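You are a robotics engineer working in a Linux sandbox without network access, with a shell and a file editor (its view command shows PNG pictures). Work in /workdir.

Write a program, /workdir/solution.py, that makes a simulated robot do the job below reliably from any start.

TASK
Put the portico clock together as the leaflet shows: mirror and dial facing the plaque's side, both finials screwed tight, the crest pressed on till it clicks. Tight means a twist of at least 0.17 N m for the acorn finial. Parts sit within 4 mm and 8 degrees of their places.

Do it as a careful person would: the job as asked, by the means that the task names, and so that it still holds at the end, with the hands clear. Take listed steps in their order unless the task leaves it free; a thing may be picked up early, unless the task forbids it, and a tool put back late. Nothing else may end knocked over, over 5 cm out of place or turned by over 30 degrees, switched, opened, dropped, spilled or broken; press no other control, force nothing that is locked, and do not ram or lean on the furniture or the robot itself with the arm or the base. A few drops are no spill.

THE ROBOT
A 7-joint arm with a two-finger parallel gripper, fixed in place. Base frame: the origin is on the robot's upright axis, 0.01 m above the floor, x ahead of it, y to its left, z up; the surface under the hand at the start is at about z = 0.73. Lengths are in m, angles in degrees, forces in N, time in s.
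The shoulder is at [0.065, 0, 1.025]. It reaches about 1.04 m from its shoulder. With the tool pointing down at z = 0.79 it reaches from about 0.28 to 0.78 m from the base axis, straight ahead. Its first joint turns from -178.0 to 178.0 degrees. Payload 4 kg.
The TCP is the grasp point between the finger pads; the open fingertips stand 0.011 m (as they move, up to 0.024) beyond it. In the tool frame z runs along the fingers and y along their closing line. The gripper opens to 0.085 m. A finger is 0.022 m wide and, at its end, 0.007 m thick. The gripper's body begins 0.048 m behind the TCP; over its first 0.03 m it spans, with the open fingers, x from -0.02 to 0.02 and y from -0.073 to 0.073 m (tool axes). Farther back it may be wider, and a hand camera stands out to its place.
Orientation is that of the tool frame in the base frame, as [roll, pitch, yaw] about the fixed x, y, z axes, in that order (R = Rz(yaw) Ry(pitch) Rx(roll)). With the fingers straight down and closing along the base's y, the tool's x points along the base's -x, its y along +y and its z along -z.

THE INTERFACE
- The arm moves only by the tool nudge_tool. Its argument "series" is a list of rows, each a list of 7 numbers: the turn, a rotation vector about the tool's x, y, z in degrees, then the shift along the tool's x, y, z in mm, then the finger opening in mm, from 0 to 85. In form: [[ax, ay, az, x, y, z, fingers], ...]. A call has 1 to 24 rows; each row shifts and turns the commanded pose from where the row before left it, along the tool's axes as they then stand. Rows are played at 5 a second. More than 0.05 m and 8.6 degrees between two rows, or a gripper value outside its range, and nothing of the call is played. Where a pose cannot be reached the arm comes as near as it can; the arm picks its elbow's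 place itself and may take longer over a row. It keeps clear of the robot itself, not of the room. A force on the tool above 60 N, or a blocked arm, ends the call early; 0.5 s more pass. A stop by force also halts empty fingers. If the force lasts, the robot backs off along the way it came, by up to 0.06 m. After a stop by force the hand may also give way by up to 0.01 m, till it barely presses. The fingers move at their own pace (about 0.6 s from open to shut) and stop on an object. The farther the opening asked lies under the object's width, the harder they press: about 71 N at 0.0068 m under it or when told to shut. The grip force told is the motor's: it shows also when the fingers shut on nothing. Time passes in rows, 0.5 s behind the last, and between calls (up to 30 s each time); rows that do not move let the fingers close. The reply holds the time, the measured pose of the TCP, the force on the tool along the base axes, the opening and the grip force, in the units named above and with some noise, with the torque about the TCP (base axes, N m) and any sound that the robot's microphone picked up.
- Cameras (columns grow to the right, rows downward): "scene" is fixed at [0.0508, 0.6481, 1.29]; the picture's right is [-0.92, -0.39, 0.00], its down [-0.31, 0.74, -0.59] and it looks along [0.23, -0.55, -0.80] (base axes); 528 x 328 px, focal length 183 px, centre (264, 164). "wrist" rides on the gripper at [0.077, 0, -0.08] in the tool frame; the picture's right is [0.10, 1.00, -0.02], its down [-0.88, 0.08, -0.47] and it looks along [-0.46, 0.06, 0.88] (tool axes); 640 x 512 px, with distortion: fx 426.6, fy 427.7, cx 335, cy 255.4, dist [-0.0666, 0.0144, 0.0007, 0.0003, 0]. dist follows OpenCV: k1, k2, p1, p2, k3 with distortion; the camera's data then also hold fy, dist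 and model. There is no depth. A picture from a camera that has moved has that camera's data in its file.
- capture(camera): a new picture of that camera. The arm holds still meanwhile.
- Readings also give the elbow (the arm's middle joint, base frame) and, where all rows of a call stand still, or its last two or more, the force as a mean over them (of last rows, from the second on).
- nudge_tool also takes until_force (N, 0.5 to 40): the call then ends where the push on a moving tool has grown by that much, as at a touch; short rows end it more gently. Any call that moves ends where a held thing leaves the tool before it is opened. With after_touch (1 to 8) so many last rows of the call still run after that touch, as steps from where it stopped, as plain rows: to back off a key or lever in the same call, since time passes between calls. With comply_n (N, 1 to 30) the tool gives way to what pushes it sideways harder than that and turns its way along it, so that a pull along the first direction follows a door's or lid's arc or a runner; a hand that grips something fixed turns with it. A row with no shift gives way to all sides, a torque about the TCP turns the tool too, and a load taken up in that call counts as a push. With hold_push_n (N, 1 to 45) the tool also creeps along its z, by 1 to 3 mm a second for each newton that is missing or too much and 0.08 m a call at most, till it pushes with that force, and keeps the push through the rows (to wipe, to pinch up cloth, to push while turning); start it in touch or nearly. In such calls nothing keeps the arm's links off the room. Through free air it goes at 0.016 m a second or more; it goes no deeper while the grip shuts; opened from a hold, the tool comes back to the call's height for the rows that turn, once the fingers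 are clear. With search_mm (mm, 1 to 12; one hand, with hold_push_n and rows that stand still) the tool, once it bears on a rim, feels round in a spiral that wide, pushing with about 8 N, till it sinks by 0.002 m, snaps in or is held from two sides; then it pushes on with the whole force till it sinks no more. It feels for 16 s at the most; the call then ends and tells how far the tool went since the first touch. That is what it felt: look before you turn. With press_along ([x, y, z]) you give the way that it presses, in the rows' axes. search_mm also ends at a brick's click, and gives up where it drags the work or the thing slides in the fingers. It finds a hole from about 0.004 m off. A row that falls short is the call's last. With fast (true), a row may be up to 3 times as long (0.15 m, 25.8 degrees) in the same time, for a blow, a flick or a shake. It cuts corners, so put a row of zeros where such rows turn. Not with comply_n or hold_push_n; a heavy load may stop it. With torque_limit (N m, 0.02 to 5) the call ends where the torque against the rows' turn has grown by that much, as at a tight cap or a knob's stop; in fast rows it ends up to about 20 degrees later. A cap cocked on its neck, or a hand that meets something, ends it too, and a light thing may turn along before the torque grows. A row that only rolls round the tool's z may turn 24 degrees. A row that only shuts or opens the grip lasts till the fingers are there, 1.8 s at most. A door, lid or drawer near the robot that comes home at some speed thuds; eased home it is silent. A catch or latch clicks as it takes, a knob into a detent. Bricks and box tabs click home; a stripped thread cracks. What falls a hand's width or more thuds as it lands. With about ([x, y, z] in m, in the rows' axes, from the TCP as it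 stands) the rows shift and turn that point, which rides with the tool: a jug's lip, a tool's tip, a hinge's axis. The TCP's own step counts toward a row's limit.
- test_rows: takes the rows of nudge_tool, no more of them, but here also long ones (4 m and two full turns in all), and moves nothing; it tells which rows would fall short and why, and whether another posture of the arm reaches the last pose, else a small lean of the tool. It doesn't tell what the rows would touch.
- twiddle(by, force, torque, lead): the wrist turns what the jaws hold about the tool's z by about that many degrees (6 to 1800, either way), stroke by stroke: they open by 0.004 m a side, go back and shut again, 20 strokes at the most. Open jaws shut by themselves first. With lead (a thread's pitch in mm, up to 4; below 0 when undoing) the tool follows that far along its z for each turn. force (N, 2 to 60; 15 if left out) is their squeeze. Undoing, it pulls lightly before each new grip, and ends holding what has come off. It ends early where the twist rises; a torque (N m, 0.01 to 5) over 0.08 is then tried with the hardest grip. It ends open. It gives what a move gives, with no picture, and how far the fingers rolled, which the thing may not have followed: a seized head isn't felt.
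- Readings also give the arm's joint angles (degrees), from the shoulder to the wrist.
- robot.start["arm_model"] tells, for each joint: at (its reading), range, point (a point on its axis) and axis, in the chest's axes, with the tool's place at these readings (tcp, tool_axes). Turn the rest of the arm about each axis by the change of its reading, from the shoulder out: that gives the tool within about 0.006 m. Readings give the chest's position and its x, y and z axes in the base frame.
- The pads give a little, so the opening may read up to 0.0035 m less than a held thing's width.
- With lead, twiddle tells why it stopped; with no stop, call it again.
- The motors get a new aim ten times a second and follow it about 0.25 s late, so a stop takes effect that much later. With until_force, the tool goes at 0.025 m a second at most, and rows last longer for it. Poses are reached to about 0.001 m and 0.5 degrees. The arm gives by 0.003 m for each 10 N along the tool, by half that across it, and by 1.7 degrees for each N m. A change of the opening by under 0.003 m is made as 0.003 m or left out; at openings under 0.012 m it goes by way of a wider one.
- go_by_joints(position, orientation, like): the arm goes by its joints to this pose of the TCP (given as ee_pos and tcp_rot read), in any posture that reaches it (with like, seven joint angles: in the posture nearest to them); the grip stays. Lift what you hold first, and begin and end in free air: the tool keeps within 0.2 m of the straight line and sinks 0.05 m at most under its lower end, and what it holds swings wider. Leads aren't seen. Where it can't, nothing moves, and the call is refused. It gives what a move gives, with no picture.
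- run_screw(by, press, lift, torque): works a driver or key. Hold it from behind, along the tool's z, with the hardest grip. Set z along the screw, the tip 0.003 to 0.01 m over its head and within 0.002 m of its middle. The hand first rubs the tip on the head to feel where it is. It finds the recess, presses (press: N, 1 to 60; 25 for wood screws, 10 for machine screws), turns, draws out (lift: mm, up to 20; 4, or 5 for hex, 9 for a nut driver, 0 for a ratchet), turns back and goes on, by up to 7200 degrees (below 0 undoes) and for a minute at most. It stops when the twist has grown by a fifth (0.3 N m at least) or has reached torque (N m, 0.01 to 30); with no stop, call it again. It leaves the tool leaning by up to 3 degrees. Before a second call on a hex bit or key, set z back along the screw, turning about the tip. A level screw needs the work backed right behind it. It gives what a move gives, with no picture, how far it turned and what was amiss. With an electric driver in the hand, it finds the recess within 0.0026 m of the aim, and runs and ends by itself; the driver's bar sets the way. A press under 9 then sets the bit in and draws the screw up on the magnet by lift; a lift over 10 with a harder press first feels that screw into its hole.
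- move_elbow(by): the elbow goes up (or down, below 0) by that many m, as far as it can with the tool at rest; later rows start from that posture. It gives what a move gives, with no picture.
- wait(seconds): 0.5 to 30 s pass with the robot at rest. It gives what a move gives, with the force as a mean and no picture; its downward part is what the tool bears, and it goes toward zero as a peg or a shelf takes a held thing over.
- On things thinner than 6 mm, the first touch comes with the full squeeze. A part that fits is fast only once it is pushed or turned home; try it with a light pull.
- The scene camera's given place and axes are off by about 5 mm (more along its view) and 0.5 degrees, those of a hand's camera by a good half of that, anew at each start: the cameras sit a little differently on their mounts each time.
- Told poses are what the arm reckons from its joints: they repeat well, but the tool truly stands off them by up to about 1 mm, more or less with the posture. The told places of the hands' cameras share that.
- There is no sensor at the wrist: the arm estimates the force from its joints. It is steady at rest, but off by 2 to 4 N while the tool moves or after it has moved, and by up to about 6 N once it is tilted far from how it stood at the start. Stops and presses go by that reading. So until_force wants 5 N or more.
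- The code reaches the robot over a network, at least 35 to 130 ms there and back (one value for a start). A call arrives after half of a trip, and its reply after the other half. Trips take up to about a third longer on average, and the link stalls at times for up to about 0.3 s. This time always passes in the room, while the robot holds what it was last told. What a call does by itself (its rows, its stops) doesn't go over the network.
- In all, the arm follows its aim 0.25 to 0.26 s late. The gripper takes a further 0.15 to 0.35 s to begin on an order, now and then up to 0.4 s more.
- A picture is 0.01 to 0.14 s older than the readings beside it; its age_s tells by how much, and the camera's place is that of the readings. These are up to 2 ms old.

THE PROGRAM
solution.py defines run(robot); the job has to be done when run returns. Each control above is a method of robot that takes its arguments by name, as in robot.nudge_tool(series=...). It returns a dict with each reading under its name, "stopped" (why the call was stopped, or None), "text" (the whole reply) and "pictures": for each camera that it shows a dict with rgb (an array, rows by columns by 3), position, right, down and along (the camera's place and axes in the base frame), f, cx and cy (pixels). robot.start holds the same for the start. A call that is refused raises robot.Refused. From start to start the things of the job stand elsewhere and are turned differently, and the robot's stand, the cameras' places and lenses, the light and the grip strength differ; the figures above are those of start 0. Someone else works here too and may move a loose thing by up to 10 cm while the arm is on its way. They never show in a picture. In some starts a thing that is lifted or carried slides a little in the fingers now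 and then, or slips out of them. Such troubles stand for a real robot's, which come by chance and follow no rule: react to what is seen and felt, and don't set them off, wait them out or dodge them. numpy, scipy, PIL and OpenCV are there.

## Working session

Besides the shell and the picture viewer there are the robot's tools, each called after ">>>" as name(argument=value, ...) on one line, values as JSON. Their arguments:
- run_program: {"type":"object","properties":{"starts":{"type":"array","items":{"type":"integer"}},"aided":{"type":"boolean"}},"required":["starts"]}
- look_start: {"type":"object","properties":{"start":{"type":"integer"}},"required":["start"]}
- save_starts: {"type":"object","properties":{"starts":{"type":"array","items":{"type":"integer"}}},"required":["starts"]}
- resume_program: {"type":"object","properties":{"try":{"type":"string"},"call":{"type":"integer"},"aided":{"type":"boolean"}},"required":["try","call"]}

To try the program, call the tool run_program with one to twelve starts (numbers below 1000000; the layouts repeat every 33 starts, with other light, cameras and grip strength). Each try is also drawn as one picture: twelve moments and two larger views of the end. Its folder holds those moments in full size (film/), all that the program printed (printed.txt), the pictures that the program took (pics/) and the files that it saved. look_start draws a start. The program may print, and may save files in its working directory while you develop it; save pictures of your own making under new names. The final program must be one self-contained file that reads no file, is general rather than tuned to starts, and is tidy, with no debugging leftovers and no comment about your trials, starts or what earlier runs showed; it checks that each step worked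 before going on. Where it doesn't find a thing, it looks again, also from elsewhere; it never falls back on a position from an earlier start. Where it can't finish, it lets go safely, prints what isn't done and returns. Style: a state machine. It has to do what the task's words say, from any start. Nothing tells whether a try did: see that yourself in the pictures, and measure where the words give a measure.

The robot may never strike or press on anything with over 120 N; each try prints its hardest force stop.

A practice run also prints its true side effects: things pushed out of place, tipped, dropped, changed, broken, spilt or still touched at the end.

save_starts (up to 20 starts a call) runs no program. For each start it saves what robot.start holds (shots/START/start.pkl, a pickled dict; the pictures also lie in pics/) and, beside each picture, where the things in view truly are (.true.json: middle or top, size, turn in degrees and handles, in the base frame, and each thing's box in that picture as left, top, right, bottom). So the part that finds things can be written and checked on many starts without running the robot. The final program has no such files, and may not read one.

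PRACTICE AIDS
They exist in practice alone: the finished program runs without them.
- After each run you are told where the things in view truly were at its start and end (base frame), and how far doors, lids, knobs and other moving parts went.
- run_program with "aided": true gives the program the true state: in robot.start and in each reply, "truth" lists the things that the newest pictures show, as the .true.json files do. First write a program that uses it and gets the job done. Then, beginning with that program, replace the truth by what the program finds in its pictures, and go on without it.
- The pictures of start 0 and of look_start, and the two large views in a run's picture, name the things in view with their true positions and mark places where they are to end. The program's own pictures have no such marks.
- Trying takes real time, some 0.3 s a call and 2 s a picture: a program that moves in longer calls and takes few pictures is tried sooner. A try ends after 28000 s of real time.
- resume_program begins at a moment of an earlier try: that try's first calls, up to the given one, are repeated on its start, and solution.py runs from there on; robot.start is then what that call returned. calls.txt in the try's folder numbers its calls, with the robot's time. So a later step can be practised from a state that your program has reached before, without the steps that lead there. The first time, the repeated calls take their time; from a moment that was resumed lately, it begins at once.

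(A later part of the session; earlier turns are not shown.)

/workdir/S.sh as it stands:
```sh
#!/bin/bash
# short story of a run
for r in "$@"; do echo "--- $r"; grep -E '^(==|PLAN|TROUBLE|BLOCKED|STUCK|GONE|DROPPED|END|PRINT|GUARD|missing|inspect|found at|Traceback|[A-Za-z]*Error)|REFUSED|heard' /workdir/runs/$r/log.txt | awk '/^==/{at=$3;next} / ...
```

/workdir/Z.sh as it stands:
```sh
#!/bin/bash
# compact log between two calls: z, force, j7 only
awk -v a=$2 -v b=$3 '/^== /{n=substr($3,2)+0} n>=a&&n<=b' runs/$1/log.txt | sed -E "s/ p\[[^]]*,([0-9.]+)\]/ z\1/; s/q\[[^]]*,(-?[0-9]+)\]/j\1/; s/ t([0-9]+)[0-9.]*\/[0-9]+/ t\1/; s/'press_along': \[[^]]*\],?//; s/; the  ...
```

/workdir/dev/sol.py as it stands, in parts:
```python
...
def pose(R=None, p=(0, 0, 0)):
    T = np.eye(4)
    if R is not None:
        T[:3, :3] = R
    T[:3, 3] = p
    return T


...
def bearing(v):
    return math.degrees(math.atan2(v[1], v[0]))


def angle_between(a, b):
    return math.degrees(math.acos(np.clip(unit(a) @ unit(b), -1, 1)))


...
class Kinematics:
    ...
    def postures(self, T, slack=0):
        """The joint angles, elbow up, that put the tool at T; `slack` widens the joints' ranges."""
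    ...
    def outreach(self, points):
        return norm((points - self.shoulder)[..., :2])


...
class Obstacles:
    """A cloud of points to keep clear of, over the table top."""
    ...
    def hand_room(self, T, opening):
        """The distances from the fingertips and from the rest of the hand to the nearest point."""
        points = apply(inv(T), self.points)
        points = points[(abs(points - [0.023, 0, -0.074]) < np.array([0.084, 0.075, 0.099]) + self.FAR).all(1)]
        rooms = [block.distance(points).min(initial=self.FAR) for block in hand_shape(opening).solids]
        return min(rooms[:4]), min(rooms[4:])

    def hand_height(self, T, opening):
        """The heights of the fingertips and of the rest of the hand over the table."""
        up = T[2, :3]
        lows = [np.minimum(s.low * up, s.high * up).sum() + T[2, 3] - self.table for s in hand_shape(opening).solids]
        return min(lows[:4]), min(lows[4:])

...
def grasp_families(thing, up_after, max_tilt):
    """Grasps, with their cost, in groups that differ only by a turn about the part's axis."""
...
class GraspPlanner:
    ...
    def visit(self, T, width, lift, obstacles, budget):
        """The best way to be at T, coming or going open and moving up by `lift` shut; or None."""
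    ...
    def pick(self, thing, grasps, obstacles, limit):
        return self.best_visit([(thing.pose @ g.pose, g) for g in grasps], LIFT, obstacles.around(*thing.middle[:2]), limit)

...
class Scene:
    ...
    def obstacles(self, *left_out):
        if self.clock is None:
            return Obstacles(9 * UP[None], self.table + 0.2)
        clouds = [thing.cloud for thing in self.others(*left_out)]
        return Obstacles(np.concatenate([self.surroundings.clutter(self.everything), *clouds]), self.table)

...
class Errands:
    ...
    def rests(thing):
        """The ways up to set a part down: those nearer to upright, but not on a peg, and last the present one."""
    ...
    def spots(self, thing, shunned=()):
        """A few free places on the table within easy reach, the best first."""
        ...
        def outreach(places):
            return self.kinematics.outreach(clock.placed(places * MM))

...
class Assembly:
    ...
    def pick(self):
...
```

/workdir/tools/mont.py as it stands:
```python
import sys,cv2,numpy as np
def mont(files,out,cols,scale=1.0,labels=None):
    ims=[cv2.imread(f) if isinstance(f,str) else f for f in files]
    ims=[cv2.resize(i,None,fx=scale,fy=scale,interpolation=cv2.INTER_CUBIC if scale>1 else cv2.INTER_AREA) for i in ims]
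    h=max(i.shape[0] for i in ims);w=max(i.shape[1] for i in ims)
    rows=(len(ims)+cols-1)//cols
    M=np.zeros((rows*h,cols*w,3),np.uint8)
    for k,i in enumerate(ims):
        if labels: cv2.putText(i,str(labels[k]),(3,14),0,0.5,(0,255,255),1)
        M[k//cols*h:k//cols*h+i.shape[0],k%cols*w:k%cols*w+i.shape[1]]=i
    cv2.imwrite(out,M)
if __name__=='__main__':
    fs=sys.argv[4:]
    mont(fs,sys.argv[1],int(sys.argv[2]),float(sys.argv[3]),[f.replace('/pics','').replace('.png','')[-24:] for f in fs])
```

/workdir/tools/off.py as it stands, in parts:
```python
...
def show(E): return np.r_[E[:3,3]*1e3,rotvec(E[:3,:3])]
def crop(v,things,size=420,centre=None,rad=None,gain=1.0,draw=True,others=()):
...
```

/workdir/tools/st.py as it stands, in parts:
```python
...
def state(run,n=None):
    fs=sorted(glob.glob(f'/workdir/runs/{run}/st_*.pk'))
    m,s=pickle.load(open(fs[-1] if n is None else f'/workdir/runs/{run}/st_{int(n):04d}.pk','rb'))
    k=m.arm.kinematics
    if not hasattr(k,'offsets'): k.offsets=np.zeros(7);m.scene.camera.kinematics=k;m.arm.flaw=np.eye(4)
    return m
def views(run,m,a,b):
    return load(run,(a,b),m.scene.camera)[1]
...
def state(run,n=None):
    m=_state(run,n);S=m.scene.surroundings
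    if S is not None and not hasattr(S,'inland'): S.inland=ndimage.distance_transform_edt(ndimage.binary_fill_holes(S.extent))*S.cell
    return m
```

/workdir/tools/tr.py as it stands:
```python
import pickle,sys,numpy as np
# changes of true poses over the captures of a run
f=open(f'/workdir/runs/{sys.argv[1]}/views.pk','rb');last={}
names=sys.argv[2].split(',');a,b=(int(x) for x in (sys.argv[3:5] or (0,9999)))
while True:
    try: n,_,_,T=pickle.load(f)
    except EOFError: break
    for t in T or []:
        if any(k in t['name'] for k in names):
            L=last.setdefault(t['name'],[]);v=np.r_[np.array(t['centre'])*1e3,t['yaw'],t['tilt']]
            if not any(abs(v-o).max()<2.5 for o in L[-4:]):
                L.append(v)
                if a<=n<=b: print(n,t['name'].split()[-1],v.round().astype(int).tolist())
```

View /workdir/runs/033_start186/film.png

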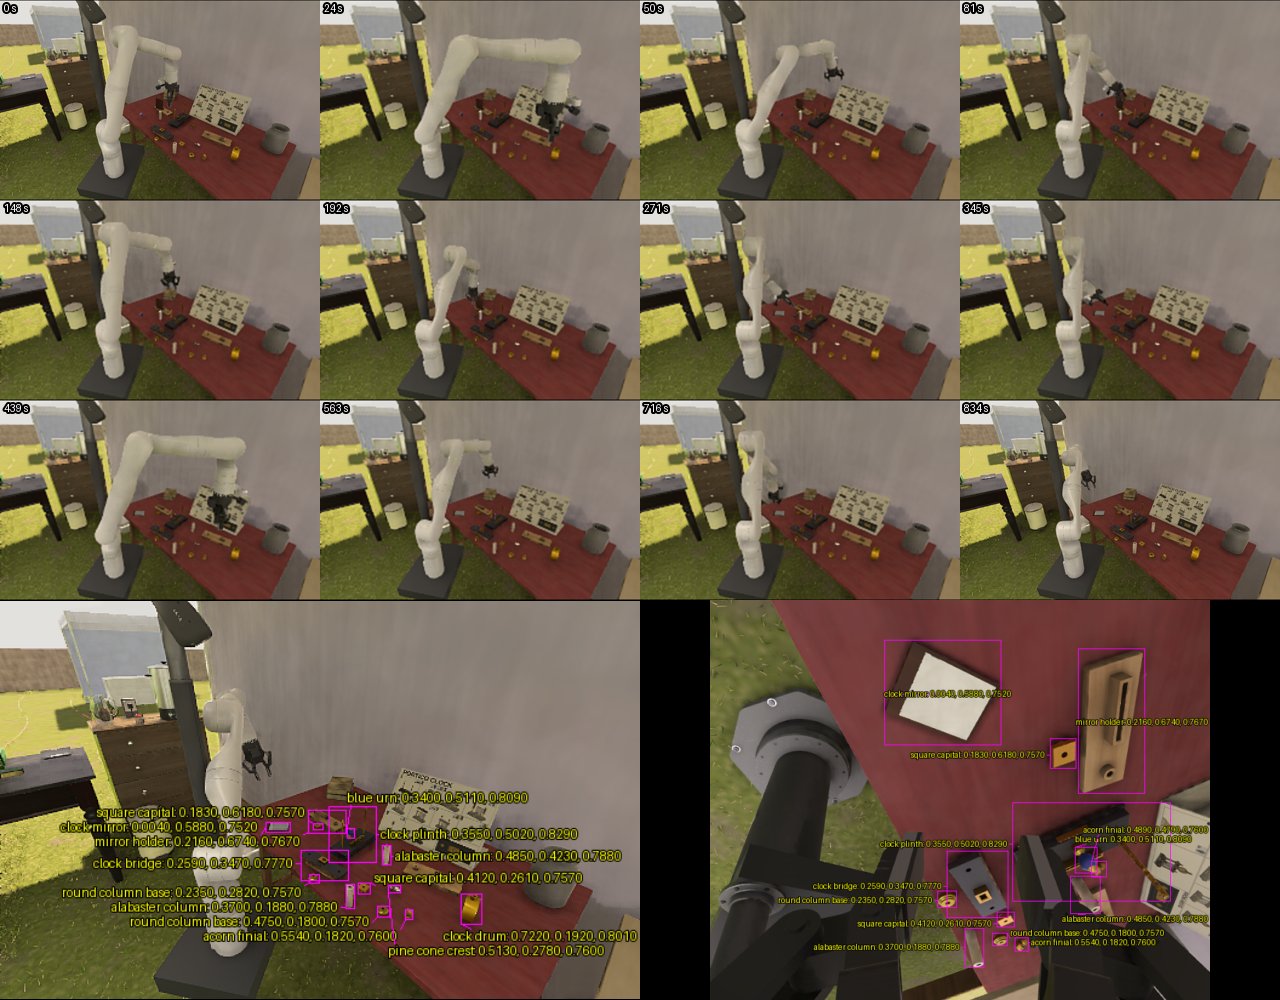

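```bash
cd /workdir/tools; python3 tr.py 033_start186 "clock mirror" | cut -c1-150 | tail -12; python3 tr.py 033_start186 "mirror holder" | cut -c1-150| tail; cat st.py; cat dbg_plan.py | head -40; ../Z.sh 033_start186 150 186 190 2>/dev/null | head -5; cd ..; ./Z.sh 033_start186 150 186 190 | grep -v "^  #.*nudge[0-9]*  t"
```

```text
3 mirror [176, 679, 817, 156, 0]
113 mirror [-41, 578, 818, -80, 0]
119 mirror [4, 588, 752, -80, 90]
3 holder [216, 674, 767, -38, 0]
from off import *
import time
def state(run,n=None):
    fs=sorted(glob.glob(f'/workdir/runs/{run}/st_*.pk'))
    m,s=pickle.load(open(fs[-1] if n is None else f'/workdir/runs/{run}/st_{int(n):04d}.pk','rb'))
    k=m.arm.kinematics
    if not hasattr(k,'offsets'): k.offsets=np.zeros(7);m.scene.camera.kinematics=k;m.arm.flaw=np.eye(4)
    return m
def views(run,m,a,b):
    return load(run,(a,b),m.scene.camera)[1]
def true_things(V,kind): return {tuple(t['centre']):t for v in V for t in v.truth or [] if SH.get(t['name'])==kind}
_state=state
def state(run,n=None):
    m=_state(run,n);S=m.scene.surroundings
    if S is not None and not hasattr(S,'inland'): S.inland=ndimage.distance_transform_edt(ndimage.binary_fill_holes(S.extent))*S.cell
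    return m
from st import *
r,n,k=sys.argv[1:4]
m=state(r,n if n!='-' else None);sc=m.scene
for th in [t for t in sc.things if t.kind==k]:
    fam=grasp_families(th,UP);ob=sc.obstacles(th);o=[]
    print(th.kind,th.middle,len(fam),round(wrap(bearing(th.pose[:3,2])-bearing(th.middle-sc.kinematics.shoulder))))
    for c,g in fam:
        T=th.pose@g[0].pose;v=m.planner.visit(T,g[0].width,.03,ob,25)
        h=ob.hand_height(T,g[0].width)[1],ob.hand_height(pose(None,sc.table*UP)@g[0].pose,g[0].width)[1]
        if min(h)>-.012: o.append(f'{c:.1f} {angle_between(T[:3,2],-UP):.0f}/{angle_between(g[0].pose[:3,2],-UP):.0f} n{len(sc.kinematics.postures(T))} h{h[0]*1e3:.0f}/{h[1]*1e3:.0f} {v and round(v.cost,1)}')
    print(' | '.join(o))
== CHOOSE @153
PLAN urn ('urn', True, 80, 25, [3.0, 20.0, 60.0, 0.0, 0.5])
== PICK @153
standoff [ 1.3  0.5 -0.8] 0.59
  #158 nudge9 {uf: 10} t358 z0.7833 F[-1.1,0.3,-0.3] M0.17 w39.9/0 j0 
  #159 nudge4 {uf: 8} t359 z0.7783 F[0.9,0.4,0.3] M0.1 w39.9/0 j1 
load planar [-0.1  0.1 -0.1] 0.59
grip 25.4 25.2 53.2 [-0.3,-0.2,-0.6,-0.2,0.3,-0.5] 0.62
   truth urn [0.7, -0.0, -1.3] tilt 79.8 80 yaw 172.5 30.0 
== LIFT @161
  #162 nudge7 {uf: 20} t363 z0.8081 F[1.1,-0.9,-1.2] M0.0 w25.2/53 j1 
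== CARRY @162
stopover [67, 96, 60, 33, 57, 118, 34]
  #165 go_by  t376 z0.8486 F[-1.3,-2.9,0.6] M-0.62 w24.9/53 j132 
slip -0.0 0.63 | [-0.6,0.4,-1.7,0.1,0.1,-0.0] 0.7 was 0.62
   truth urn [0.4, -0.2, -0.9] tilt 0.3 1 yaw -122.9 134.0 
clock 0.72 [0.4,0.2,0.0,0.0,0.0,0.0]
   truth plinth [-1.4, -0.8, -0.5] tilt 0.0 0 yaw -123.0 -123.0 
== INSERT @166
  #167 nudge3 {uf: 8} t377 z0.843 F[-0.1,-2.6,1.0] M-0.27 w24.9/53 j133 
  #168 nudge2 {uf: 8} t378 z0.8389 F[-0.3,-2.1,1.5] M-0.34 w24.9/53 j134 
  #169 nudge10 {uf: 6} t381 z0.8289 F[-0.8,1.1,1.8] M-0.6 w24.9/53 j134 
entered -6.1 aside 1.0
  #170 nudge14 {uf: 6} t383 z0.8255 F[-1.4,1.5,1.2] M-0.43 w24.9/52 j134 stopped in row 9: the force on the tool changed by as much as was asked; the commanded pose now lies on the row's lin
seated at 0.5
== RELEASE @170
== CHECK @172
clock 0.69 [0.0,-0.1,0.0,0.0,0.0,0.0]
glimpse [0.1,0.1,0.0,0.0,-0.0,3.2] 0.8
   truth urn [-0.8, -0.5, -1.4] tilt 0.0 0 yaw -122.9 133.0 
== CHOOSE @173
PLAN mirror ('mirror', True, 0, 6, [0.0, 0.0, 0.0, 0.0, 0.0])
  REFUSED go_by_joints it found no way there; nothing moved
  REFUSED go_by_joints it found no way there; nothing moved
  REFUSED go_by_joints it found no way there; nothing moved
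  REFUSED go_by_joints it found no way there; nothing moved
  #175 go_by  t395 z0.9644 F[0.3,-3.3,-2.5] M0.3 w39.9/0 j18 
  REFUSED go_by_joints it found no way there; nothing moved
  REFUSED go_by_joints it found no way there; nothing moved
  REFUSED go_by_joints it found no way there; nothing moved
  REFUSED go_by_joints it found no way there; nothing moved
  REFUSED go_by_joints it found no way there; nothing moved
== CHOOSE @180
PLAN mirror None
   truth mirror [0.3, -1.2, -1.1] tilt 89.8 90 yaw -80.3 -80.0 
== CHOOSE @184
PLAN mirror None
== SURVEY @184
  #207 go_by  t453 z1.091 F[1.0,-1.6,-1.2] M0.11 w39.9/0 j90 
clock 0.65 [0.3,0.2,-0.0,0.0,0.0,-0.0]
missing [] holders 2
```

```bash
cd /workdir/tools; cat > d.py <<'E'
from st import *
m=state('033_start186',184);sc=m.scene;E=m.errands
th=[t for t in sc.parts if t.kind=='mirror'][0]
print(th.middle,th.up,sc.kinematics.outreach(th.middle),'bearing of top',bearing(th.pose[:3,2]),'radial',bearing(th.middle-sc.kinematics.shoulder),th.scale)
ob=sc.obstacles(th)
print(E.rests(th))
for up in E.rests(th):
    fam=grasp_families(th,tuple(np.round(up,4)),92)
    print('up',np.round(up,2),len(fam))
    o=[]
    for c,g in fam:
        T=th.pose@g[0].pose;v=E.planner.visit(T,g[0].width,.03,ob,25)
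        h=ob.hand_height(T,g[0].width)
        o.append(f'{c:.1f} w{g[0].width*1e3:.0f} {angle_between(T[:3,2],-UP):.0f}/{angle_between(g[0].pose[:3,2],-np.array(up)):.0f} n{len(sc.kinematics.postures(T))} h{h[0]*1e3:.0f}/{h[1]*1e3:.0f} {v and round(v.cost,1)}')
    print(' | '.join(o[:40]))
print(E.spots(th))
E
python3 d.py
```

```text
[0.   0.59 0.75] [ 0. -1.  0.] 0.5894798687489036 bearing of top 9.680478378004674 radial 95.41438159110861 0.9533097532867124
[(np.float64(0.0), np.float64(0.0), np.float64(1.0)), (np.float64(0.0), np.float64(-1.0), np.float64(0.0))]
up [0. 0. 1.] 102
7.2 w76 20/70 n2 h-0/33 None | 7.2 w76 20/70 n2 h-0/33 None | 7.2 w76 75/15 n0 h-0/-25 None | 7.2 w76 75/15 n0 h-0/-70 None | 7.2 w76 15/75 n2 h-0/35 None | 7.2 w76 15/75 n2 h-0/35 None | 7.2 w76 80/10 n0 h-0/-34 None | 7.2 w76 80/10 n0 h-0/-79 None | 7.2 w76 75/15 n2 h-0/-25 None | 7.2 w76 75/15 n2 h-0/-70 None | 7.2 w76 70/20 n2 h-0/-16 None | 7.2 w76 70/20 n2 h-0/-61 None | 7.2 w76 10/80 n2 h-0/37 None | 7.2 w76 10/80 n2 h-0/37 None | 7.2 w76 15/75 n2 h-0/35 None | 7.2 w76 15/75 n2 h-0/35 None | 7.2 w76 25/65 n2 h-0/31 None | 7.2 w76 25/65 n2 h-0/31 None | 7.2 w76 10/80 n2 h-0/37 None | 7.2 w76 10/80 n2 h-0/37 None | 7.2 w76 80/10 n0 h-0/-34 None | 7.2 w76 80/10 n0 h-0/-79 None | 7.2 w76 70/20 n2 h-0/-16 None | 7.2 w76 70/20 n2 h-0/-61 None | 7.2 w76 25/65 n2 h-0/31 None | 7.2 w76 25/65 n2 h-0/31 None | 7.2 w76 70/20 n2 h-0/-16 None | 7.2 w76 70/20 n2 h-0/-61 None | 7.2 w76 30/60 n2 h-0/24 None | 7.2 w76 30/60 n2 h-0/29 None | 7.2 w76 20/70 n2 h-0/33 None | 7.2 w76 20/70 n2 h-0/33 None | 7.3 w76 55/35 n2 h-0/11 None | 7.3 w76 55/35 n2 h-0/11 None | 7.3 w76 55/35 n2 h-0/11 None | 7.3 w76 55/35 n2 h-0/-30 None | 7.3 w76 55/35 n2 h-0/-30 None | 7.3 w76 55/35 n2 h-0/-30 None | 7.3 w76 35/55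 n2 h-0/27 None | 7.3 w76 35/55 n2 h-0/13 None
up [ 0. -1.  0.] 188
4.3 w76 0/0 n1 h0/39 None | 4.3 w76 0/0 n1 h0/39 None | 4.3 w76 0/0 n1 h0/39 None | 4.3 w76 0/0 n1 h0/39 None | 4.4 w76 0/0 n1 h0/39 None | 4.4 w76 0/0 n1 h0/39 None | 4.5 w76 5/5 n1 h0/38 None | 4.5 w76 5/5 n1 h0/38 None | 4.5 w76 5/5 n1 h0/38 None | 4.5 w76 5/5 n1 h0/38 None | 4.5 w76 5/5 n1 h0/38 None | 4.5 w76 5/5 n1 h0/38 None | 4.5 w76 5/5 n1 h0/38 None | 4.5 w76 5/5 n1 h0/38 None | 4.6 w76 5/5 n1 h0/38 None | 4.6 w76 5/5 n1 h0/38 None | 4.6 w76 5/5 n1 h0/38 None | 4.6 w76 5/5 n1 h0/38 None | 4.7 w76 10/10 n2 h0/37 None | 4.7 w76 10/10 n2 h0/37 None | 4.7 w76 10/10 n2 h0/37 None | 4.7 w76 10/10 n2 h0/37 None | 4.7 w76 10/10 n2 h0/37 None | 4.7 w76 10/10 n2 h0/37 None | 4.7 w76 10/10 n2 h0/37 None | 4.7 w76 10/10 n2 h0/37 None | 4.9 w76 10/10 n2 h0/37 None | 4.9 w76 10/10 n2 h0/37 None | 5.0 w76 10/10 n2 h0/37 None | 5.0 w76 10/10 n2 h0/37 None | 5.1 w76 15/15 n2 h0/36 None | 5.1 w76 15/15 n2 h0/36 None | 5.1 w76 15/15 n2 h0/36 None | 5.1 w76 15/15 n2 h0/36 None | 5.2 w76 15/15 n2 h0/35 None | 5.2 w76 15/15 n2 h0/35 None | 5.2 w76 15/15 n2 h0/35 None | 5.2 w76 15/15 n2 h0/35 None | 5.2 w76 15/15 n2 h0/35 None | 5.2 w76 15/15 n2 h0/35 None
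[(np.float64(-0.020000000000000018), np.float64(0.58), np.float64(0.7493970829296551)), (np.float64(0.030000000000000027), np.float64(0.5100000000000001), np.float64(0.7493970829296551)), (np.float64(-0.09999999999999998), np.float64(0.61), np.float64(0.7493970829296551)), (np.float64(0.10999999999999999), np.float64(0.5000000000000001), np.float64(0.7493970829296551))]
```

```bash
cd /workdir; sed -n '/^class Finder/,$p' dev/m36*.py; sed -n '/^class Obstacles/,/^class Router/p' dev/m50*.py
```

```text
class Finder:
    """Finds things in a set of views."""

    def __init__(self, palette, views, hints=()):
        self.palette, self.views, self.hints = palette, views, hints

    def likeness(self, thing, others):
        likeness, ground = self.palette.likeness(thing, best_views(thing, self.views, others, 3), others)
        return likeness - max(0, 1 - ground / 0.25)

    def refine(self, guess, others, reach=8):
        """Fit a thing as it rests, or leaning on another where that fits clearly better; add its merit."""
        views = best_views(guess, self.views, others, 4)
        growth, rise = 0.02 * (guess.kind not in RESTS), 5 * MM * (guess.kind == "plinth")
        thing, support = fit(guess, views, others, [5 * MM, 5 * MM, rise, 0, 0, 0.2, growth], reach)
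        for up in RESTS.get(guess.kind, ()):
            if 3 < angle_between(up, guess.up) < 25:
                other = fit(thing.rested(up, thing.bottom), views, others, [5 * MM, 5 * MM, 0, 0, 0, 0.2, 0], reach)
                thing, support = max((thing, support), other, key=lambda fitted: fitted[1])
        rolls = guess.kind == "drum" and abs(guess.up[0]) > 0.5
        if rolls or guess.kind == "bridge" or (guess.kind in RESTS and any(touch(thing, other) for other in others)):
            leaning, better = fit(thing, views, others, [5 * MM] * 3 + [0.2] * 3 + [0], reach)
            if better > support + 0.05 and (guess.kind == "bridge" or angle_between(leaning.pose[2, :3], thing.pose[2, :3]) > 6):
                thing, support = leaning, better - 0.05
        return thing, (support + self.likeness(thing, others)) / 2

    def propped(self, thing, others):
        """Fit a small part at any tilt, as when it has fallen against another thing; add its merit."""
        views = best_views(thing, self.views, others, 3)
        turns = Rotation.from_quat(np.random.default_rng(0).normal(size=(60, 4))).as_rotvec()
        thing, support = max((fit(varied(thing, [0, 0, 0, *turn, 0]), views, others, [5 * MM] * 3 + [0.3] * 3 + [0])
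                              for turn in turns), key=lambda fitted: fitted[1] - norm(fitted[0].middle - thing.middle) / 0.1)
        return thing, (support + self.likeness(thing, others) - 0.15) / 2 * any(touch(thing, other) for other in others)

    def raised(self, thing, others, table):
        """Fit a flat part with any side raised, as when it lies partly on another thing; add its merit."""
        views, fits = best_views(thing, self.views, others, 3), []
        for turn, side, slope in itertools.product((0, math.pi), range(0, 360, 45), (0.15, 0.45)):
            guess = varied(varied(thing, [0, 0, 0, 0, 0, turn, 0]), [0, 0, 0, *slope * heading(side), 0])
            guess = guess.moved(pose(None, (thing.bottom - guess.bottom) * UP))
            fits.append(fit(guess, views, others, [5 * MM] * 3 + [0.2] * 3 + [0], 16))
        fitted, support = max(fits, key=lambda fitted: fitted[1] - norm(fitted[0].middle - thing.middle) / 0.3)
        return fitted, (support + self.likeness(fitted, others) - 0.08) / 2 * (fitted.bottom > table - 4 * MM)

    def rolled(self, drum, others, levels):
        """Fit the drum at any turn about its dial's axis, which its outline hardly shows; add its merit."""
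        views, hub = best_views(drum, self.views, others, 3), pose(None, DIAL_Z * drum.scale * MM * UP)
        free = [5 * MM] * 3 + [0.2] * 3 + [0]
        drum, _ = fit(drum, views, others, free, 16)
        drum, _ = max((fit(drum.at(drum.pose @ hub @ pose(rot(EY, turn)) @ inv(hub)), views, others, free)
                       for turn in range(0, 360, 10)), key=lambda fitted: fitted[1])
        up, level = min(itertools.product(tipped(0, 90, -90), levels),
                        key=lambda rest: angle_between(rest[0], drum.up) + abs(rest[1] - drum.bottom))
        resting = angle_between(up, drum.up) < 5 and abs(level - drum.bottom) < 5 * MM
        drum, merit = self.refine(drum.rested(up, level) if resting else drum, others)
        return drum, merit - 0.04 * (not resting)

    def faced(self, mirror, others):
        """The mirror with its pane on the right side: that face is brighter than its own rim."""
        x, z = (axis.ravel() for axis in np.meshgrid(np.linspace(-38, 38, 9), np.linspace(26, 106, 9)))
        rim, votes = (abs(x) > 37) | (z > 105), 0
        for view in best_views(mirror, self.views, others, 8):
            side = unit(view.eye - mirror.middle) @ mirror.pose[:3, 1]
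            points = mirror.placed(np.c_[x, 0 * x + math.copysign(3, side), z] * MM)
            seen = in_sight(points, view, others)
            if seen.mean() > 0.5 and seen[rim].any():
                light = np.log(sample(np.float32(view.rgb), view.project(points)[None])[0, :, 1] + 8)
                votes += side ** 3 * (0.17 - np.median(light[seen & ~rim]) + np.percentile(light[seen & rim], 30))
        if votes < 0:
            mirror, _ = self.refine(mirror.at(mirror.pose @ pose(rot(UP, 180))), others)
        before = next((hint for hint in self.hints if hint.kind == "mirror"), None)
        if before and mirror.up[1] > 0.7:  # face down, its ends look alike: the foot is the one nearer to where it was
            other = varied(mirror, [0, 0, 0, *math.pi * mirror.pose[:3, 1], 0])
            return min(mirror, other, key=lambda option: gap(option.pose, before.pose)[0])
        return mirror

    def candidates(self, kind, scale, volume, supports, known, count):
        """Fitted things of one kind, with their merits."""
        guesses = {hint: 0 for hint in self.hints if hint.kind == kind}
        shape = next((hint.shape for hint in guesses), None)
        for (rank, up), (level, region) in itertools.product(enumerate(RESTS.get(kind, [UP])), supports):
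            for place in volume.places(Thing(kind, pose(turning(up, UP)), scale, shape), level, region, count + 2):
                for turn in (0,) if kind in (*ROUND, "capital", "bridge") and abs(up[2]) > 0.99 else (0, math.pi):
                    guesses[varied(place, [0, 0, 0, 0, 0, turn, 0])] = 0.07 * (rank > 0)
        ranks = {guess: self.likeness(guess, known) - rarity for guess, rarity in guesses.items()
                 if not any(overlap(guess, thing, 0.3) for thing in known)}
        ranks = {guess: rank for guess, rank in ranks.items() if rank > 0.1}
        found = []
        for _ in range(min(len(ranks), count + 4)):
            guess = max(ranks, key=ranks.get)
            ranks = {other: rank - 0.15 * (norm(other.middle - guess.middle) < 18 * MM)
                     for other, rank in ranks.items() if other is not guess}
            thing, merit = self.refine(guess, known, 16 if guess.radius > 0.05 else 8)
            found.append((thing, merit - guesses[guess]))
        found.sort(key=lambda option: -option[1])
        best, merit = found[0] if found else (None, 0)
        levels = [level for level, _ in supports]
        if kind in ("mirror", "bridge") and merit < 0.5:
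            found += [self.raised(thing, known, min(levels)) for thing, merit in found[:3] if merit > 0.2]
        if shape and 0.25 < merit < 0.55 and best.radius < 0.035 and any(touch(best, other, 8 * MM) for other in known):
            found.append(self.propped(best, known))
        if kind == "drum" and merit > 0.25:
            found.append(self.rolled(best, known, levels))
        return found

    def least_merit(self, thing):
        """A large part that lies where it is expected needs less proof: polished brass may mirror the table."""
        expected = any(hint.kind == thing.kind and norm(hint.middle - thing.middle) < 8 * MM for hint in self.hints)
        return 0.3 if expected and thing.kind in RESTS and thing.radius > 0.05 else 0.4

    def find(self, kinds, scale, volume, table, region, known):
        """Things of these kinds (a kind may be named twice) on the table or on the known things."""
        kinds, things = list(kinds), list(known)
        for thing in things:
            volume.claim(thing)
        for group in LOOK_ALIKES:
            supports = [(table + level, region) for level in LEVELS.get(group[0], (0,))]
            if group[0] in RESTS:
                supports += [(deck.pose[2, 3] + DECKS[deck.kind] * deck.scale, deck.middle + (deck.cloud - deck.middle) * 1.2)
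                             for thing in things for deck in (thing, *thing.mounted) if deck.kind in DECKS]
            count = sum(kind in group for kind in kinds) + 1
            options = [option for kind in group if kind in kinds
                       for option in self.candidates(kind, scale, volume, supports, things, count)]
            for thing, merit in sorted(options, key=lambda option: -option[1]):
                TRACE.append((thing, merit, 0, 0))  #DEV
                if merit > self.least_merit(thing) and thing.kind in kinds and not any(overlap(thing, other) for other in things):
                    kinds.remove(thing.kind)
                    things.append(self.faced(thing, things) if thing.kind == "mirror" else thing)
                    volume.claim(thing)
        return things[len(known):]


TRACE = []  #DEV
class Obstacles:
    """A cloud of points to keep clear of, over the table top."""

    FAR = 30 * MM

    def __init__(self, points, table, sparse=None):
        self.points, self.table = points, table
        self.sparse = thinned_cloud(points, 15 * MM) if sparse is None else sparse

    def tree(self):
        return cKDTree(self.points)

    @functools.lru_cache(32)
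    def around(self, x, y, radius=0.22):
        """The same obstacles, cut down for quick tests of a hand that works at one place."""
        return Obstacles(self.points[norm(self.points[:, :2] - (x, y)) < radius], self.table, self.sparse)

    def plus(self, points):
        return Obstacles(np.r_[self.points, points], self.table)

    def hand_room(self, T, opening):
        """The distances from the fingertips and from the rest of the hand to the nearest point."""
        points = apply(inv(T), self.points)
        points = points[(abs(points - [0.023, 0, -0.074]) < np.array([0.084, 0.075, 0.099]) + self.FAR).all(1)]
        rooms = [block.distance(points).min(initial=self.FAR) for block in hand_shape(opening).solids]
        return min(rooms[:4]), min(rooms[4:])

    def hand_height(self, T, opening):
        """The heights of the fingertips and of the rest of the hand over the table."""
        up = T[2, :3]
        lows = [np.minimum(s.low * up, s.high * up).sum() + T[2, 3] - self.table for s in hand_shape(opening).solids]
        return min(lows[:4]), min(lows[4:])

    def load_room(self, points):
        nearest = self.tree.query(points, distance_upper_bound=self.FAR)[0].min()
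        return min(self.FAR, nearest)

    def arm_room(self, T, elbow, wrist):
        room = self.FAR
        for a, b in ((apply(T, [0, 0, -0.17]), wrist), (wrist, elbow)):
            t = np.clip((self.sparse - a) @ (b - a) / norm(b - a) ** 2, 0, 1)
            nearest = norm(self.sparse - a - np.outer(t, b - a)).min()
            room = min(room, min(nearest, a[2] - self.table, b[2] - self.table) - 50 * MM)
        return room


class Router:
```

```bash
cd /workdir; ./S.sh 033_start190; ./Z.sh 033_start190 490 560 190 | grep -v "^  #.*nudge[0-9]*  t" | grep -v REFUSED | head -90
```

```text
--- 033_start190
  @0 missing [] holders 2
 urn mirror base column capital bridge finial<finial,102,> finial
  @291 TROUBLE CARRY the part slipped out of the fingers
 finial<finial,102,> finial B finial<finial,102,> finial B drum<drum,90,>
  @469 TROUBLE PICK the fingers met something on their way to the drum
 drum<drum,90,>
  @482 TROUBLE PICK the fingers met something on their way to the drum
 drum<drum,90,> drum R@515 R@539
  @539 TROUBLE CARRY the part has moved in the fingers
  @548 TROUBLE CARRY the part has moved in the fingers
  @560 TROUBLE CARRY the part has moved in the fingers
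  @564 TROUBLE CARRY the part has moved in the fingers
 R@568 drum R@603 B F crest [#640 snap]
  @644 PRINT The clock is put together.
  @644 END 0 left; calls 646 sim 1761.0 real 3263 cpu 310 rss 311
== CHOOSE @490
PLAN drum ('drum', False, 90, 71, [3.4, 5.0, 5.0, 0.2, 0.0])
   truth drum [-1.1, 0.2, 2.1] tilt 90.0 90 yaw 128.8 129.0 
== CHOOSE @500
PLAN drum ('drum', False, 90, 71, [3.5, 10.0, 10.0, 0.0, 0.1])
== PICK @500
standoff [ 0.1 -0.1 -0. ] 0.67
  #503 nudge9 {uf: 10} t1452 z0.7682 F[0.7,0.8,-0.8] M-0.02 w84.8/0 j16 
  #504 nudge4 {uf: 8} t1453 z0.7619 F[0.6,0.8,-0.4] M0.1 w84.8/0 j16 
load planar [0.1 0.1 0.1] 0.66
grip 70.7 70.7 39.2 [0.3,-0.2,0.0,-0.1,0.2,0.1] 0.73
   truth drum [0.1, 0.3, 1.9] tilt 90.1 90 yaw 128.7 129.0 
== LIFT @506
  #507 nudge7 {uf: 20} t1456 z0.7919 F[-0.1,1.2,-2.4] M-0.28 w70.7/40 j16 
== CARRY @507
slip 0.0 0.73 | [-0.0,0.0,-0.0,0.0,0.0,-0.0] 0.73 was 0.73
   truth drum [-0.6, -0.1, 1.0] tilt 89.9 90 yaw 29.8 30.0 
== SET_DOWN @511
  #512 nudge4 {uf: 8} t1470 z0.7671 F[0.2,1.0,-1.4] M0.09 w70.7/40 j-139 
  #513 nudge12 {uf: 5} t1473 z0.7614 F[-0.1,0.1,0.0] M0.1 w70.7/39 j-139 stopped in row 10: the force on the tool changed by as much as was asked; the commanded pose now lies on the row's li
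seated at -0.4
== RELEASE @513
== CHOOSE @515
PLAN drum ('drum', True, 90, 17, [7.0, 60.0, 30.0, 1.5, 0.6])
  #524 go_by  t1496 z0.8725 F[0.5,1.6,-0.5] M-0.09 w84.8/0 j62 
  #525 go_by  t1497 z0.8722 F[0.5,1.4,-0.7] M-0.22 w84.8/0 j64 
  #526 go_by  t1498 z0.8726 F[0.5,1.2,-0.9] M-0.17 w84.8/0 j65 
   truth drum [-0.2, -0.5, 2.1] tilt 90.0 90 yaw 29.8 30.0 
== CHOOSE @528
PLAN drum ('drum', True, 90, 17, [7.0, 60.0, 30.0, 1.5, 0.6])
== PICK @528
  #530 go_by  t1511 z0.854 F[-0.2,0.6,0.9] M-0.11 w31.2/0 j28 
  #531 go_by  t1515 z0.8834 F[-1.0,2.1,-0.5] M-0.06 w31.2/0 j-12 
  #532 go_by  t1517 z0.9249 F[-0.9,2.7,0.7] M0.15 w31.2/0 j-24 
standoff [ 0.5 -0.5 -0.7] 0.56
  #535 nudge9 {uf: 10} t1520 z0.7656 F[-0.7,2.9,0.9] M0.24 w31.2/0 j3 
  #536 nudge4 {uf: 8} t1522 z0.7623 F[-1.5,2.6,0.7] M0.13 w31.2/0 j2 
load planar [-0.1  0.3 -0.1] 0.64
grip 17.1 17.2 40.0 [-0.3,0.2,-0.9,0.4,-0.1,0.1] 0.69
   truth drum [0.5, -1.0, 1.1] tilt 89.9 90 yaw 30.4 30.0 
== LIFT @538
  #539 nudge7 {uf: 20} t1525 z0.793 F[-0.6,1.7,-1.7] M-0.12 w17.2/40 j-2 
== CARRY @539
  #541 go_by  t1533 z1.197 F[-0.4,2.2,-2.8] M-0.36 w17.2/40 j-21 
  #542 go_by  t1535 z1.2288 F[0.5,2.5,-2.2] M-0.3 w17.2/40 j-2 
  #543 go_by  t1539 z1.1574 F[1.7,1.4,-2.2] M-0.23 w17.2/40 j38 
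  #544 go_by  t1541 z1.1078 F[2.7,0.8,-1.3] M0.03 w17.2/40 j69 
slip -1.9 0.19 | [0.3,-0.8,-2.6,0.0,0.0,-0.0] 0.23 was 0.69
   truth drum [-6.9, 13.3, -2.6] tilt 0.2 18 yaw 25.1 26.0 
TROUBLE CARRY the part has moved in the fingers
== RECOVER @546
== LIFT @547
  #548 nudge1 {uf: 20} t1545 z1.0281 F[1.19,1.52,-1.75] M-0.29 w17.2/40 j64 
== CARRY @548
slip -0.1 0.19 | [-0.1,-0.0,-0.4,0.4,0.2,-0.0] 0.21 was 0.19
   truth drum [-6.7, 13.5, -3.3] tilt 0.2 18 yaw 25.1 26.0 
TROUBLE CARRY the part has moved in the fingers
== RECOVER @550
== LIFT @551
  #552 nudge1 {uf: 20} t1548 z1.0294 F[1.02,1.67,-2.07] M-0.33 w17.2/40 j64 
== FIND_CLOCK @552
slip -1.3 0.14 | [-1.8,0.2,3.9,3.4,0.4,1.1] 0.2 was 0.19
slip 0.7 0.17 | [-0.6,-0.7,2.3,1.7,3.3,2.9] 0.23 was 0.14
slip -0.5 0.15 | [-2.4,0.3,1.0,-0.7,-2.1,-0.3] 0.18 was 0.17
clock 0.62 [-0.4,0.9,-0.0,0.0,0.0,-0.2]
   truth plinth [-1.2, 0.2, 1.5] tilt 0.0 0 yaw 24.9 25.0 
== CARRY @560
slip -0.4 0.13 | [-0.9,1.9,1.9,3.4,1.6,0.0] 0.15 was 0.15
   truth drum [-7.4, 14.5, -2.9] tilt 0.1 19 yaw 24.9 31.0 
TROUBLE CARRY the part has moved in the fingers
```

```bash
cd /workdir; ./Z.sh 033_start190 458 490 220 | grep -v "^  #.*nudge[0-9]*  t" | grep -v REFUSED | head -40; cd tools; python3 tr.py 033_start190 "clock drum" | cut -c1-150 | head -8; cat pics.py; sed -n 1,60p off.py
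```

```text
== RELEASE @461
== CHECK @463
clock 0.66 [-0.5,-0.0,0.0,0.0,0.0,-0.2]
glimpse [-0.1,-0.6,0.0,0.0,0.0,0.3] 0.78
   truth finial [-0.4, -0.4, -0.8] tilt 0.0 0 yaw -20.0 -23.0 
== CHOOSE @464
PLAN drum ('drum', False, 90, 17, [3.0, 15.0, 15.0, 0.1, 0.1])
   truth drum [-1.5, -0.2, 2.1] tilt 90.0 90 yaw 129.0 129.0 
== CHOOSE @469
PLAN drum ('drum', False, 90, 17, [3.0, 15.0, 15.0, 0.1, 0.1])
== PICK @469
standoff [ 0.3  0.3 -0.3] 0.63
  #472 nudge9 {uf: 10} t1366 z0.7965 F[0.2,2.0,0.9] M-0.06 w30.7/0 j20 stopped in row 8: the force on the tool changed by as much as was asked; the commanded pose now lies on the row's line,as far along as the tool got
TROUBLE PICK the fingers met something on their way to the drum
== RECOVER @474
  #475 nudge11 {uf: 15} t1371 z0.8945 F[0.0,1.2,-0.9] M-0.1 w30.7/0 j20 
== CHOOSE @475
PLAN drum ('drum', False, 90, 17, [3.3, 15.0, 15.0, 0.5, 0.0])
   truth drum [-1.3, 0.4, 2.1] tilt 90.0 90 yaw 128.8 129.0 
== CHOOSE @482
PLAN drum ('drum', False, 90, 17, [3.4, 15.0, 15.0, 0.5, 0.0])
== PICK @482
standoff [0.5 0.1 0.2] 0.71
  #487 nudge9 {uf: 10} t1408 z0.7967 F[0.3,0.6,-0.8] M-0.03 w30.7/0 j-146 stopped in row 9: the force on the tool changed by as much as was asked; the commanded pose now lies on the row's line,as far along as the tool go
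TROUBLE PICK the fingers met something on their way to the drum
== RECOVER @489
  #490 nudge11 {uf: 15} t1414 z0.8949 F[-0.2,0.9,0.6] M-0.13 w30.7/0 j-148 
== CHOOSE @490
PLAN drum ('drum', False, 90, 71, [3.4, 5.0, 5.0, 0.2, 0.0])
   truth drum [-1.1, 0.2, 2.1] tilt 90.0 90 yaw 128.8 129.0 
3 drum [731, 247, 754, 129, 90]
477 drum [735, 249, 754, 129, 90]
492 drum [740, 253, 754, 129, 90]
511 drum [191, 480, 767, 30, 90]
517 drum [190, 481, 754, 30, 90]
546 drum [512, 340, 962, 26, 18]
554 drum [463, 333, 1030, 11, 26]
556 drum [517, 204, 970, -112, 38]
"""pics.py RUN call call ... : montage of the captures at those calls"""
from off import *
r=sys.argv[1];d=f'/workdir/runs/{r}'
calls=[int(m[1]) for l in open(d+'/log.txt') if (m:=re.match(r'  #(\d+) capture',l))]
fs=sorted(glob.glob(d+'/pics/*_wrist.png'),key=lambda f:int(os.path.basename(f).split('_')[0]))[-len(calls):]
sel=[min(range(len(calls)),key=lambda i:abs(calls[i]-int(a)-.1)) for a in sys.argv[2:]]
mont([fs[i] for i in sel],'/workdir/view/a.png',min(len(sel),3),.6 if len(sel)>2 else .9,[calls[i] for i in sel])
"""offline helpers"""
import sys,glob,pickle,re,os
sys.path[:0]=['/workdir/dev','/workdir/tools']
from sol import *
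from mont import mont
np.set_printoptions(precision=2,suppress=True,linewidth=200)
SH={'clock plinth':'plinth','round column base':'base','alabaster column':'column','square capital':'capital','clock bridge':'bridge','clock mirror':'mirror','blue urn':'urn','clock drum':'drum','acorn finial':'finial','pine cone crest':'crest','mirror holder':'mirror holder','bridge rest':'bridge rest','movement holder':'movement holder','leaflet':'leaflet'}
def load(run,lazy=False,cam=None):
    d=f'/workdir/runs/{run}';recs=[]
    with open(d+'/views.pk','rb') as f:
        while True:
            try: recs.append(pickle.load(f))
            except EOFError: break
    fs=sorted(glob.glob(d+'/pics/*_wrist.png'),key=lambda f:int(os.path.basename(f).split('_')[0]))[-len(recs):]
    views=[]
    for (n,p,r,tr),f in zip(recs,fs):
        if lazy and not lazy[0]<=n<=lazy[1]: continue
        p['rgb']=cv2.imread(f)[...,::-1].copy()
        T=pose(Rotation.from_euler('xyz',r['tcp_rot'],degrees=True).as_matrix(),r['ee_pos'])
        cam=cam or Camera(p,T,Kinematics(pickle.load(open('/workdir/shots/0/start.pkl','rb'))))
        v=View(p,cam,np.array(r['joint angles']),r['grip_width']);v.truth=tr;v.call=n;v.reading=r;v.file=f;views.append(v)
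    return cam,views
def looks(run):
    out={};cur=None
    for l in open(f'/workdir/runs/{run}/log.txt'):
        if l.startswith('LOOK'): cur=SH.get(re.match(r'LOOK (.+?) \d',l)[1],'other')
        m=re.search(r'capture v(\d+)',l)
        if m: out.setdefault(cur,[]).append(int(m[1]))
    return out
def show(E): return np.r_[E[:3,3]*1e3,rotvec(E[:3,:3])]
def crop(v,things,size=420,centre=None,rad=None,gain=1.0,draw=True,others=()):
    c=things[0].middle if centre is None else centre; rad=rad or things[0].radius*1.15
    p=v.project(c); r=rad/apply(inv(v.pose),c)[2]*v.camera.focal[0]; k=size/2/r
    im=cv2.warpAffine(v.rgb[...,::-1],np.array([[k,0,size/2-k*p[0]],[0,k,size/2-k*p[1]]]),(size,size),flags=cv2.INTER_CUBIC)
    im=np.uint8(np.clip(255*(im/255.*gain)**0.8,0,255))
    for t in things if draw else ():
        pts=t.placed(t.shape.edges(t.local(v.eye),rad/40)[0]);pts=pts[in_sight(pts,v,[o for o in [*things,*others] if o is not t])]
        for q in (v.project(pts)-p)*k+size/2:
            if 0<=q[0]<size-1 and 0<=q[1]<size-1: im[int(q[1]):int(q[1])+2,int(q[0]):int(q[0])+2]=(255,255,0)
    return im
```

```bash
cd /workdir/tools; cat > d.py <<'E'
from st import *
r='033_start190'
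m=state(r,469);sc=m.scene;tr=m.transfer
V=views(r,m,464,472)
ims=[crop(v,[tr.thing],400,rad=.1) for v in V[-3:]]
cv2.imwrite('/workdir/view/a.png',np.hstack(ims))
print(show(tr.grasp.pose),tr.pick.pose[:3,3],tr.pick.standoff[:3,3],tr.pick.opening, tr.grasp.pose[:3,:3])
own=Obstacles(tr.thing.cloud,0)
print(own.hand_room(tr.pick.pose,tr.pick.opening),own.hand_room(tr.pick.pose,tr.grasp.width))
E
python3 d.py
```

```text
[ -0.    13.93  94.14  58.11 -58.11  75.73] [0.76 0.27 0.77] [0.75 0.27 0.82] 0.03110827221593672 [[-0.   -1.    0.  ]
 [ 0.26 -0.   -0.97]
 [ 0.97  0.    0.26]]
(np.float64(-0.0012868549348805554), np.float64(0.00689429484922733)) (np.float64(-0.003528930235976769), np.float64(0.0061036279117161725))
```

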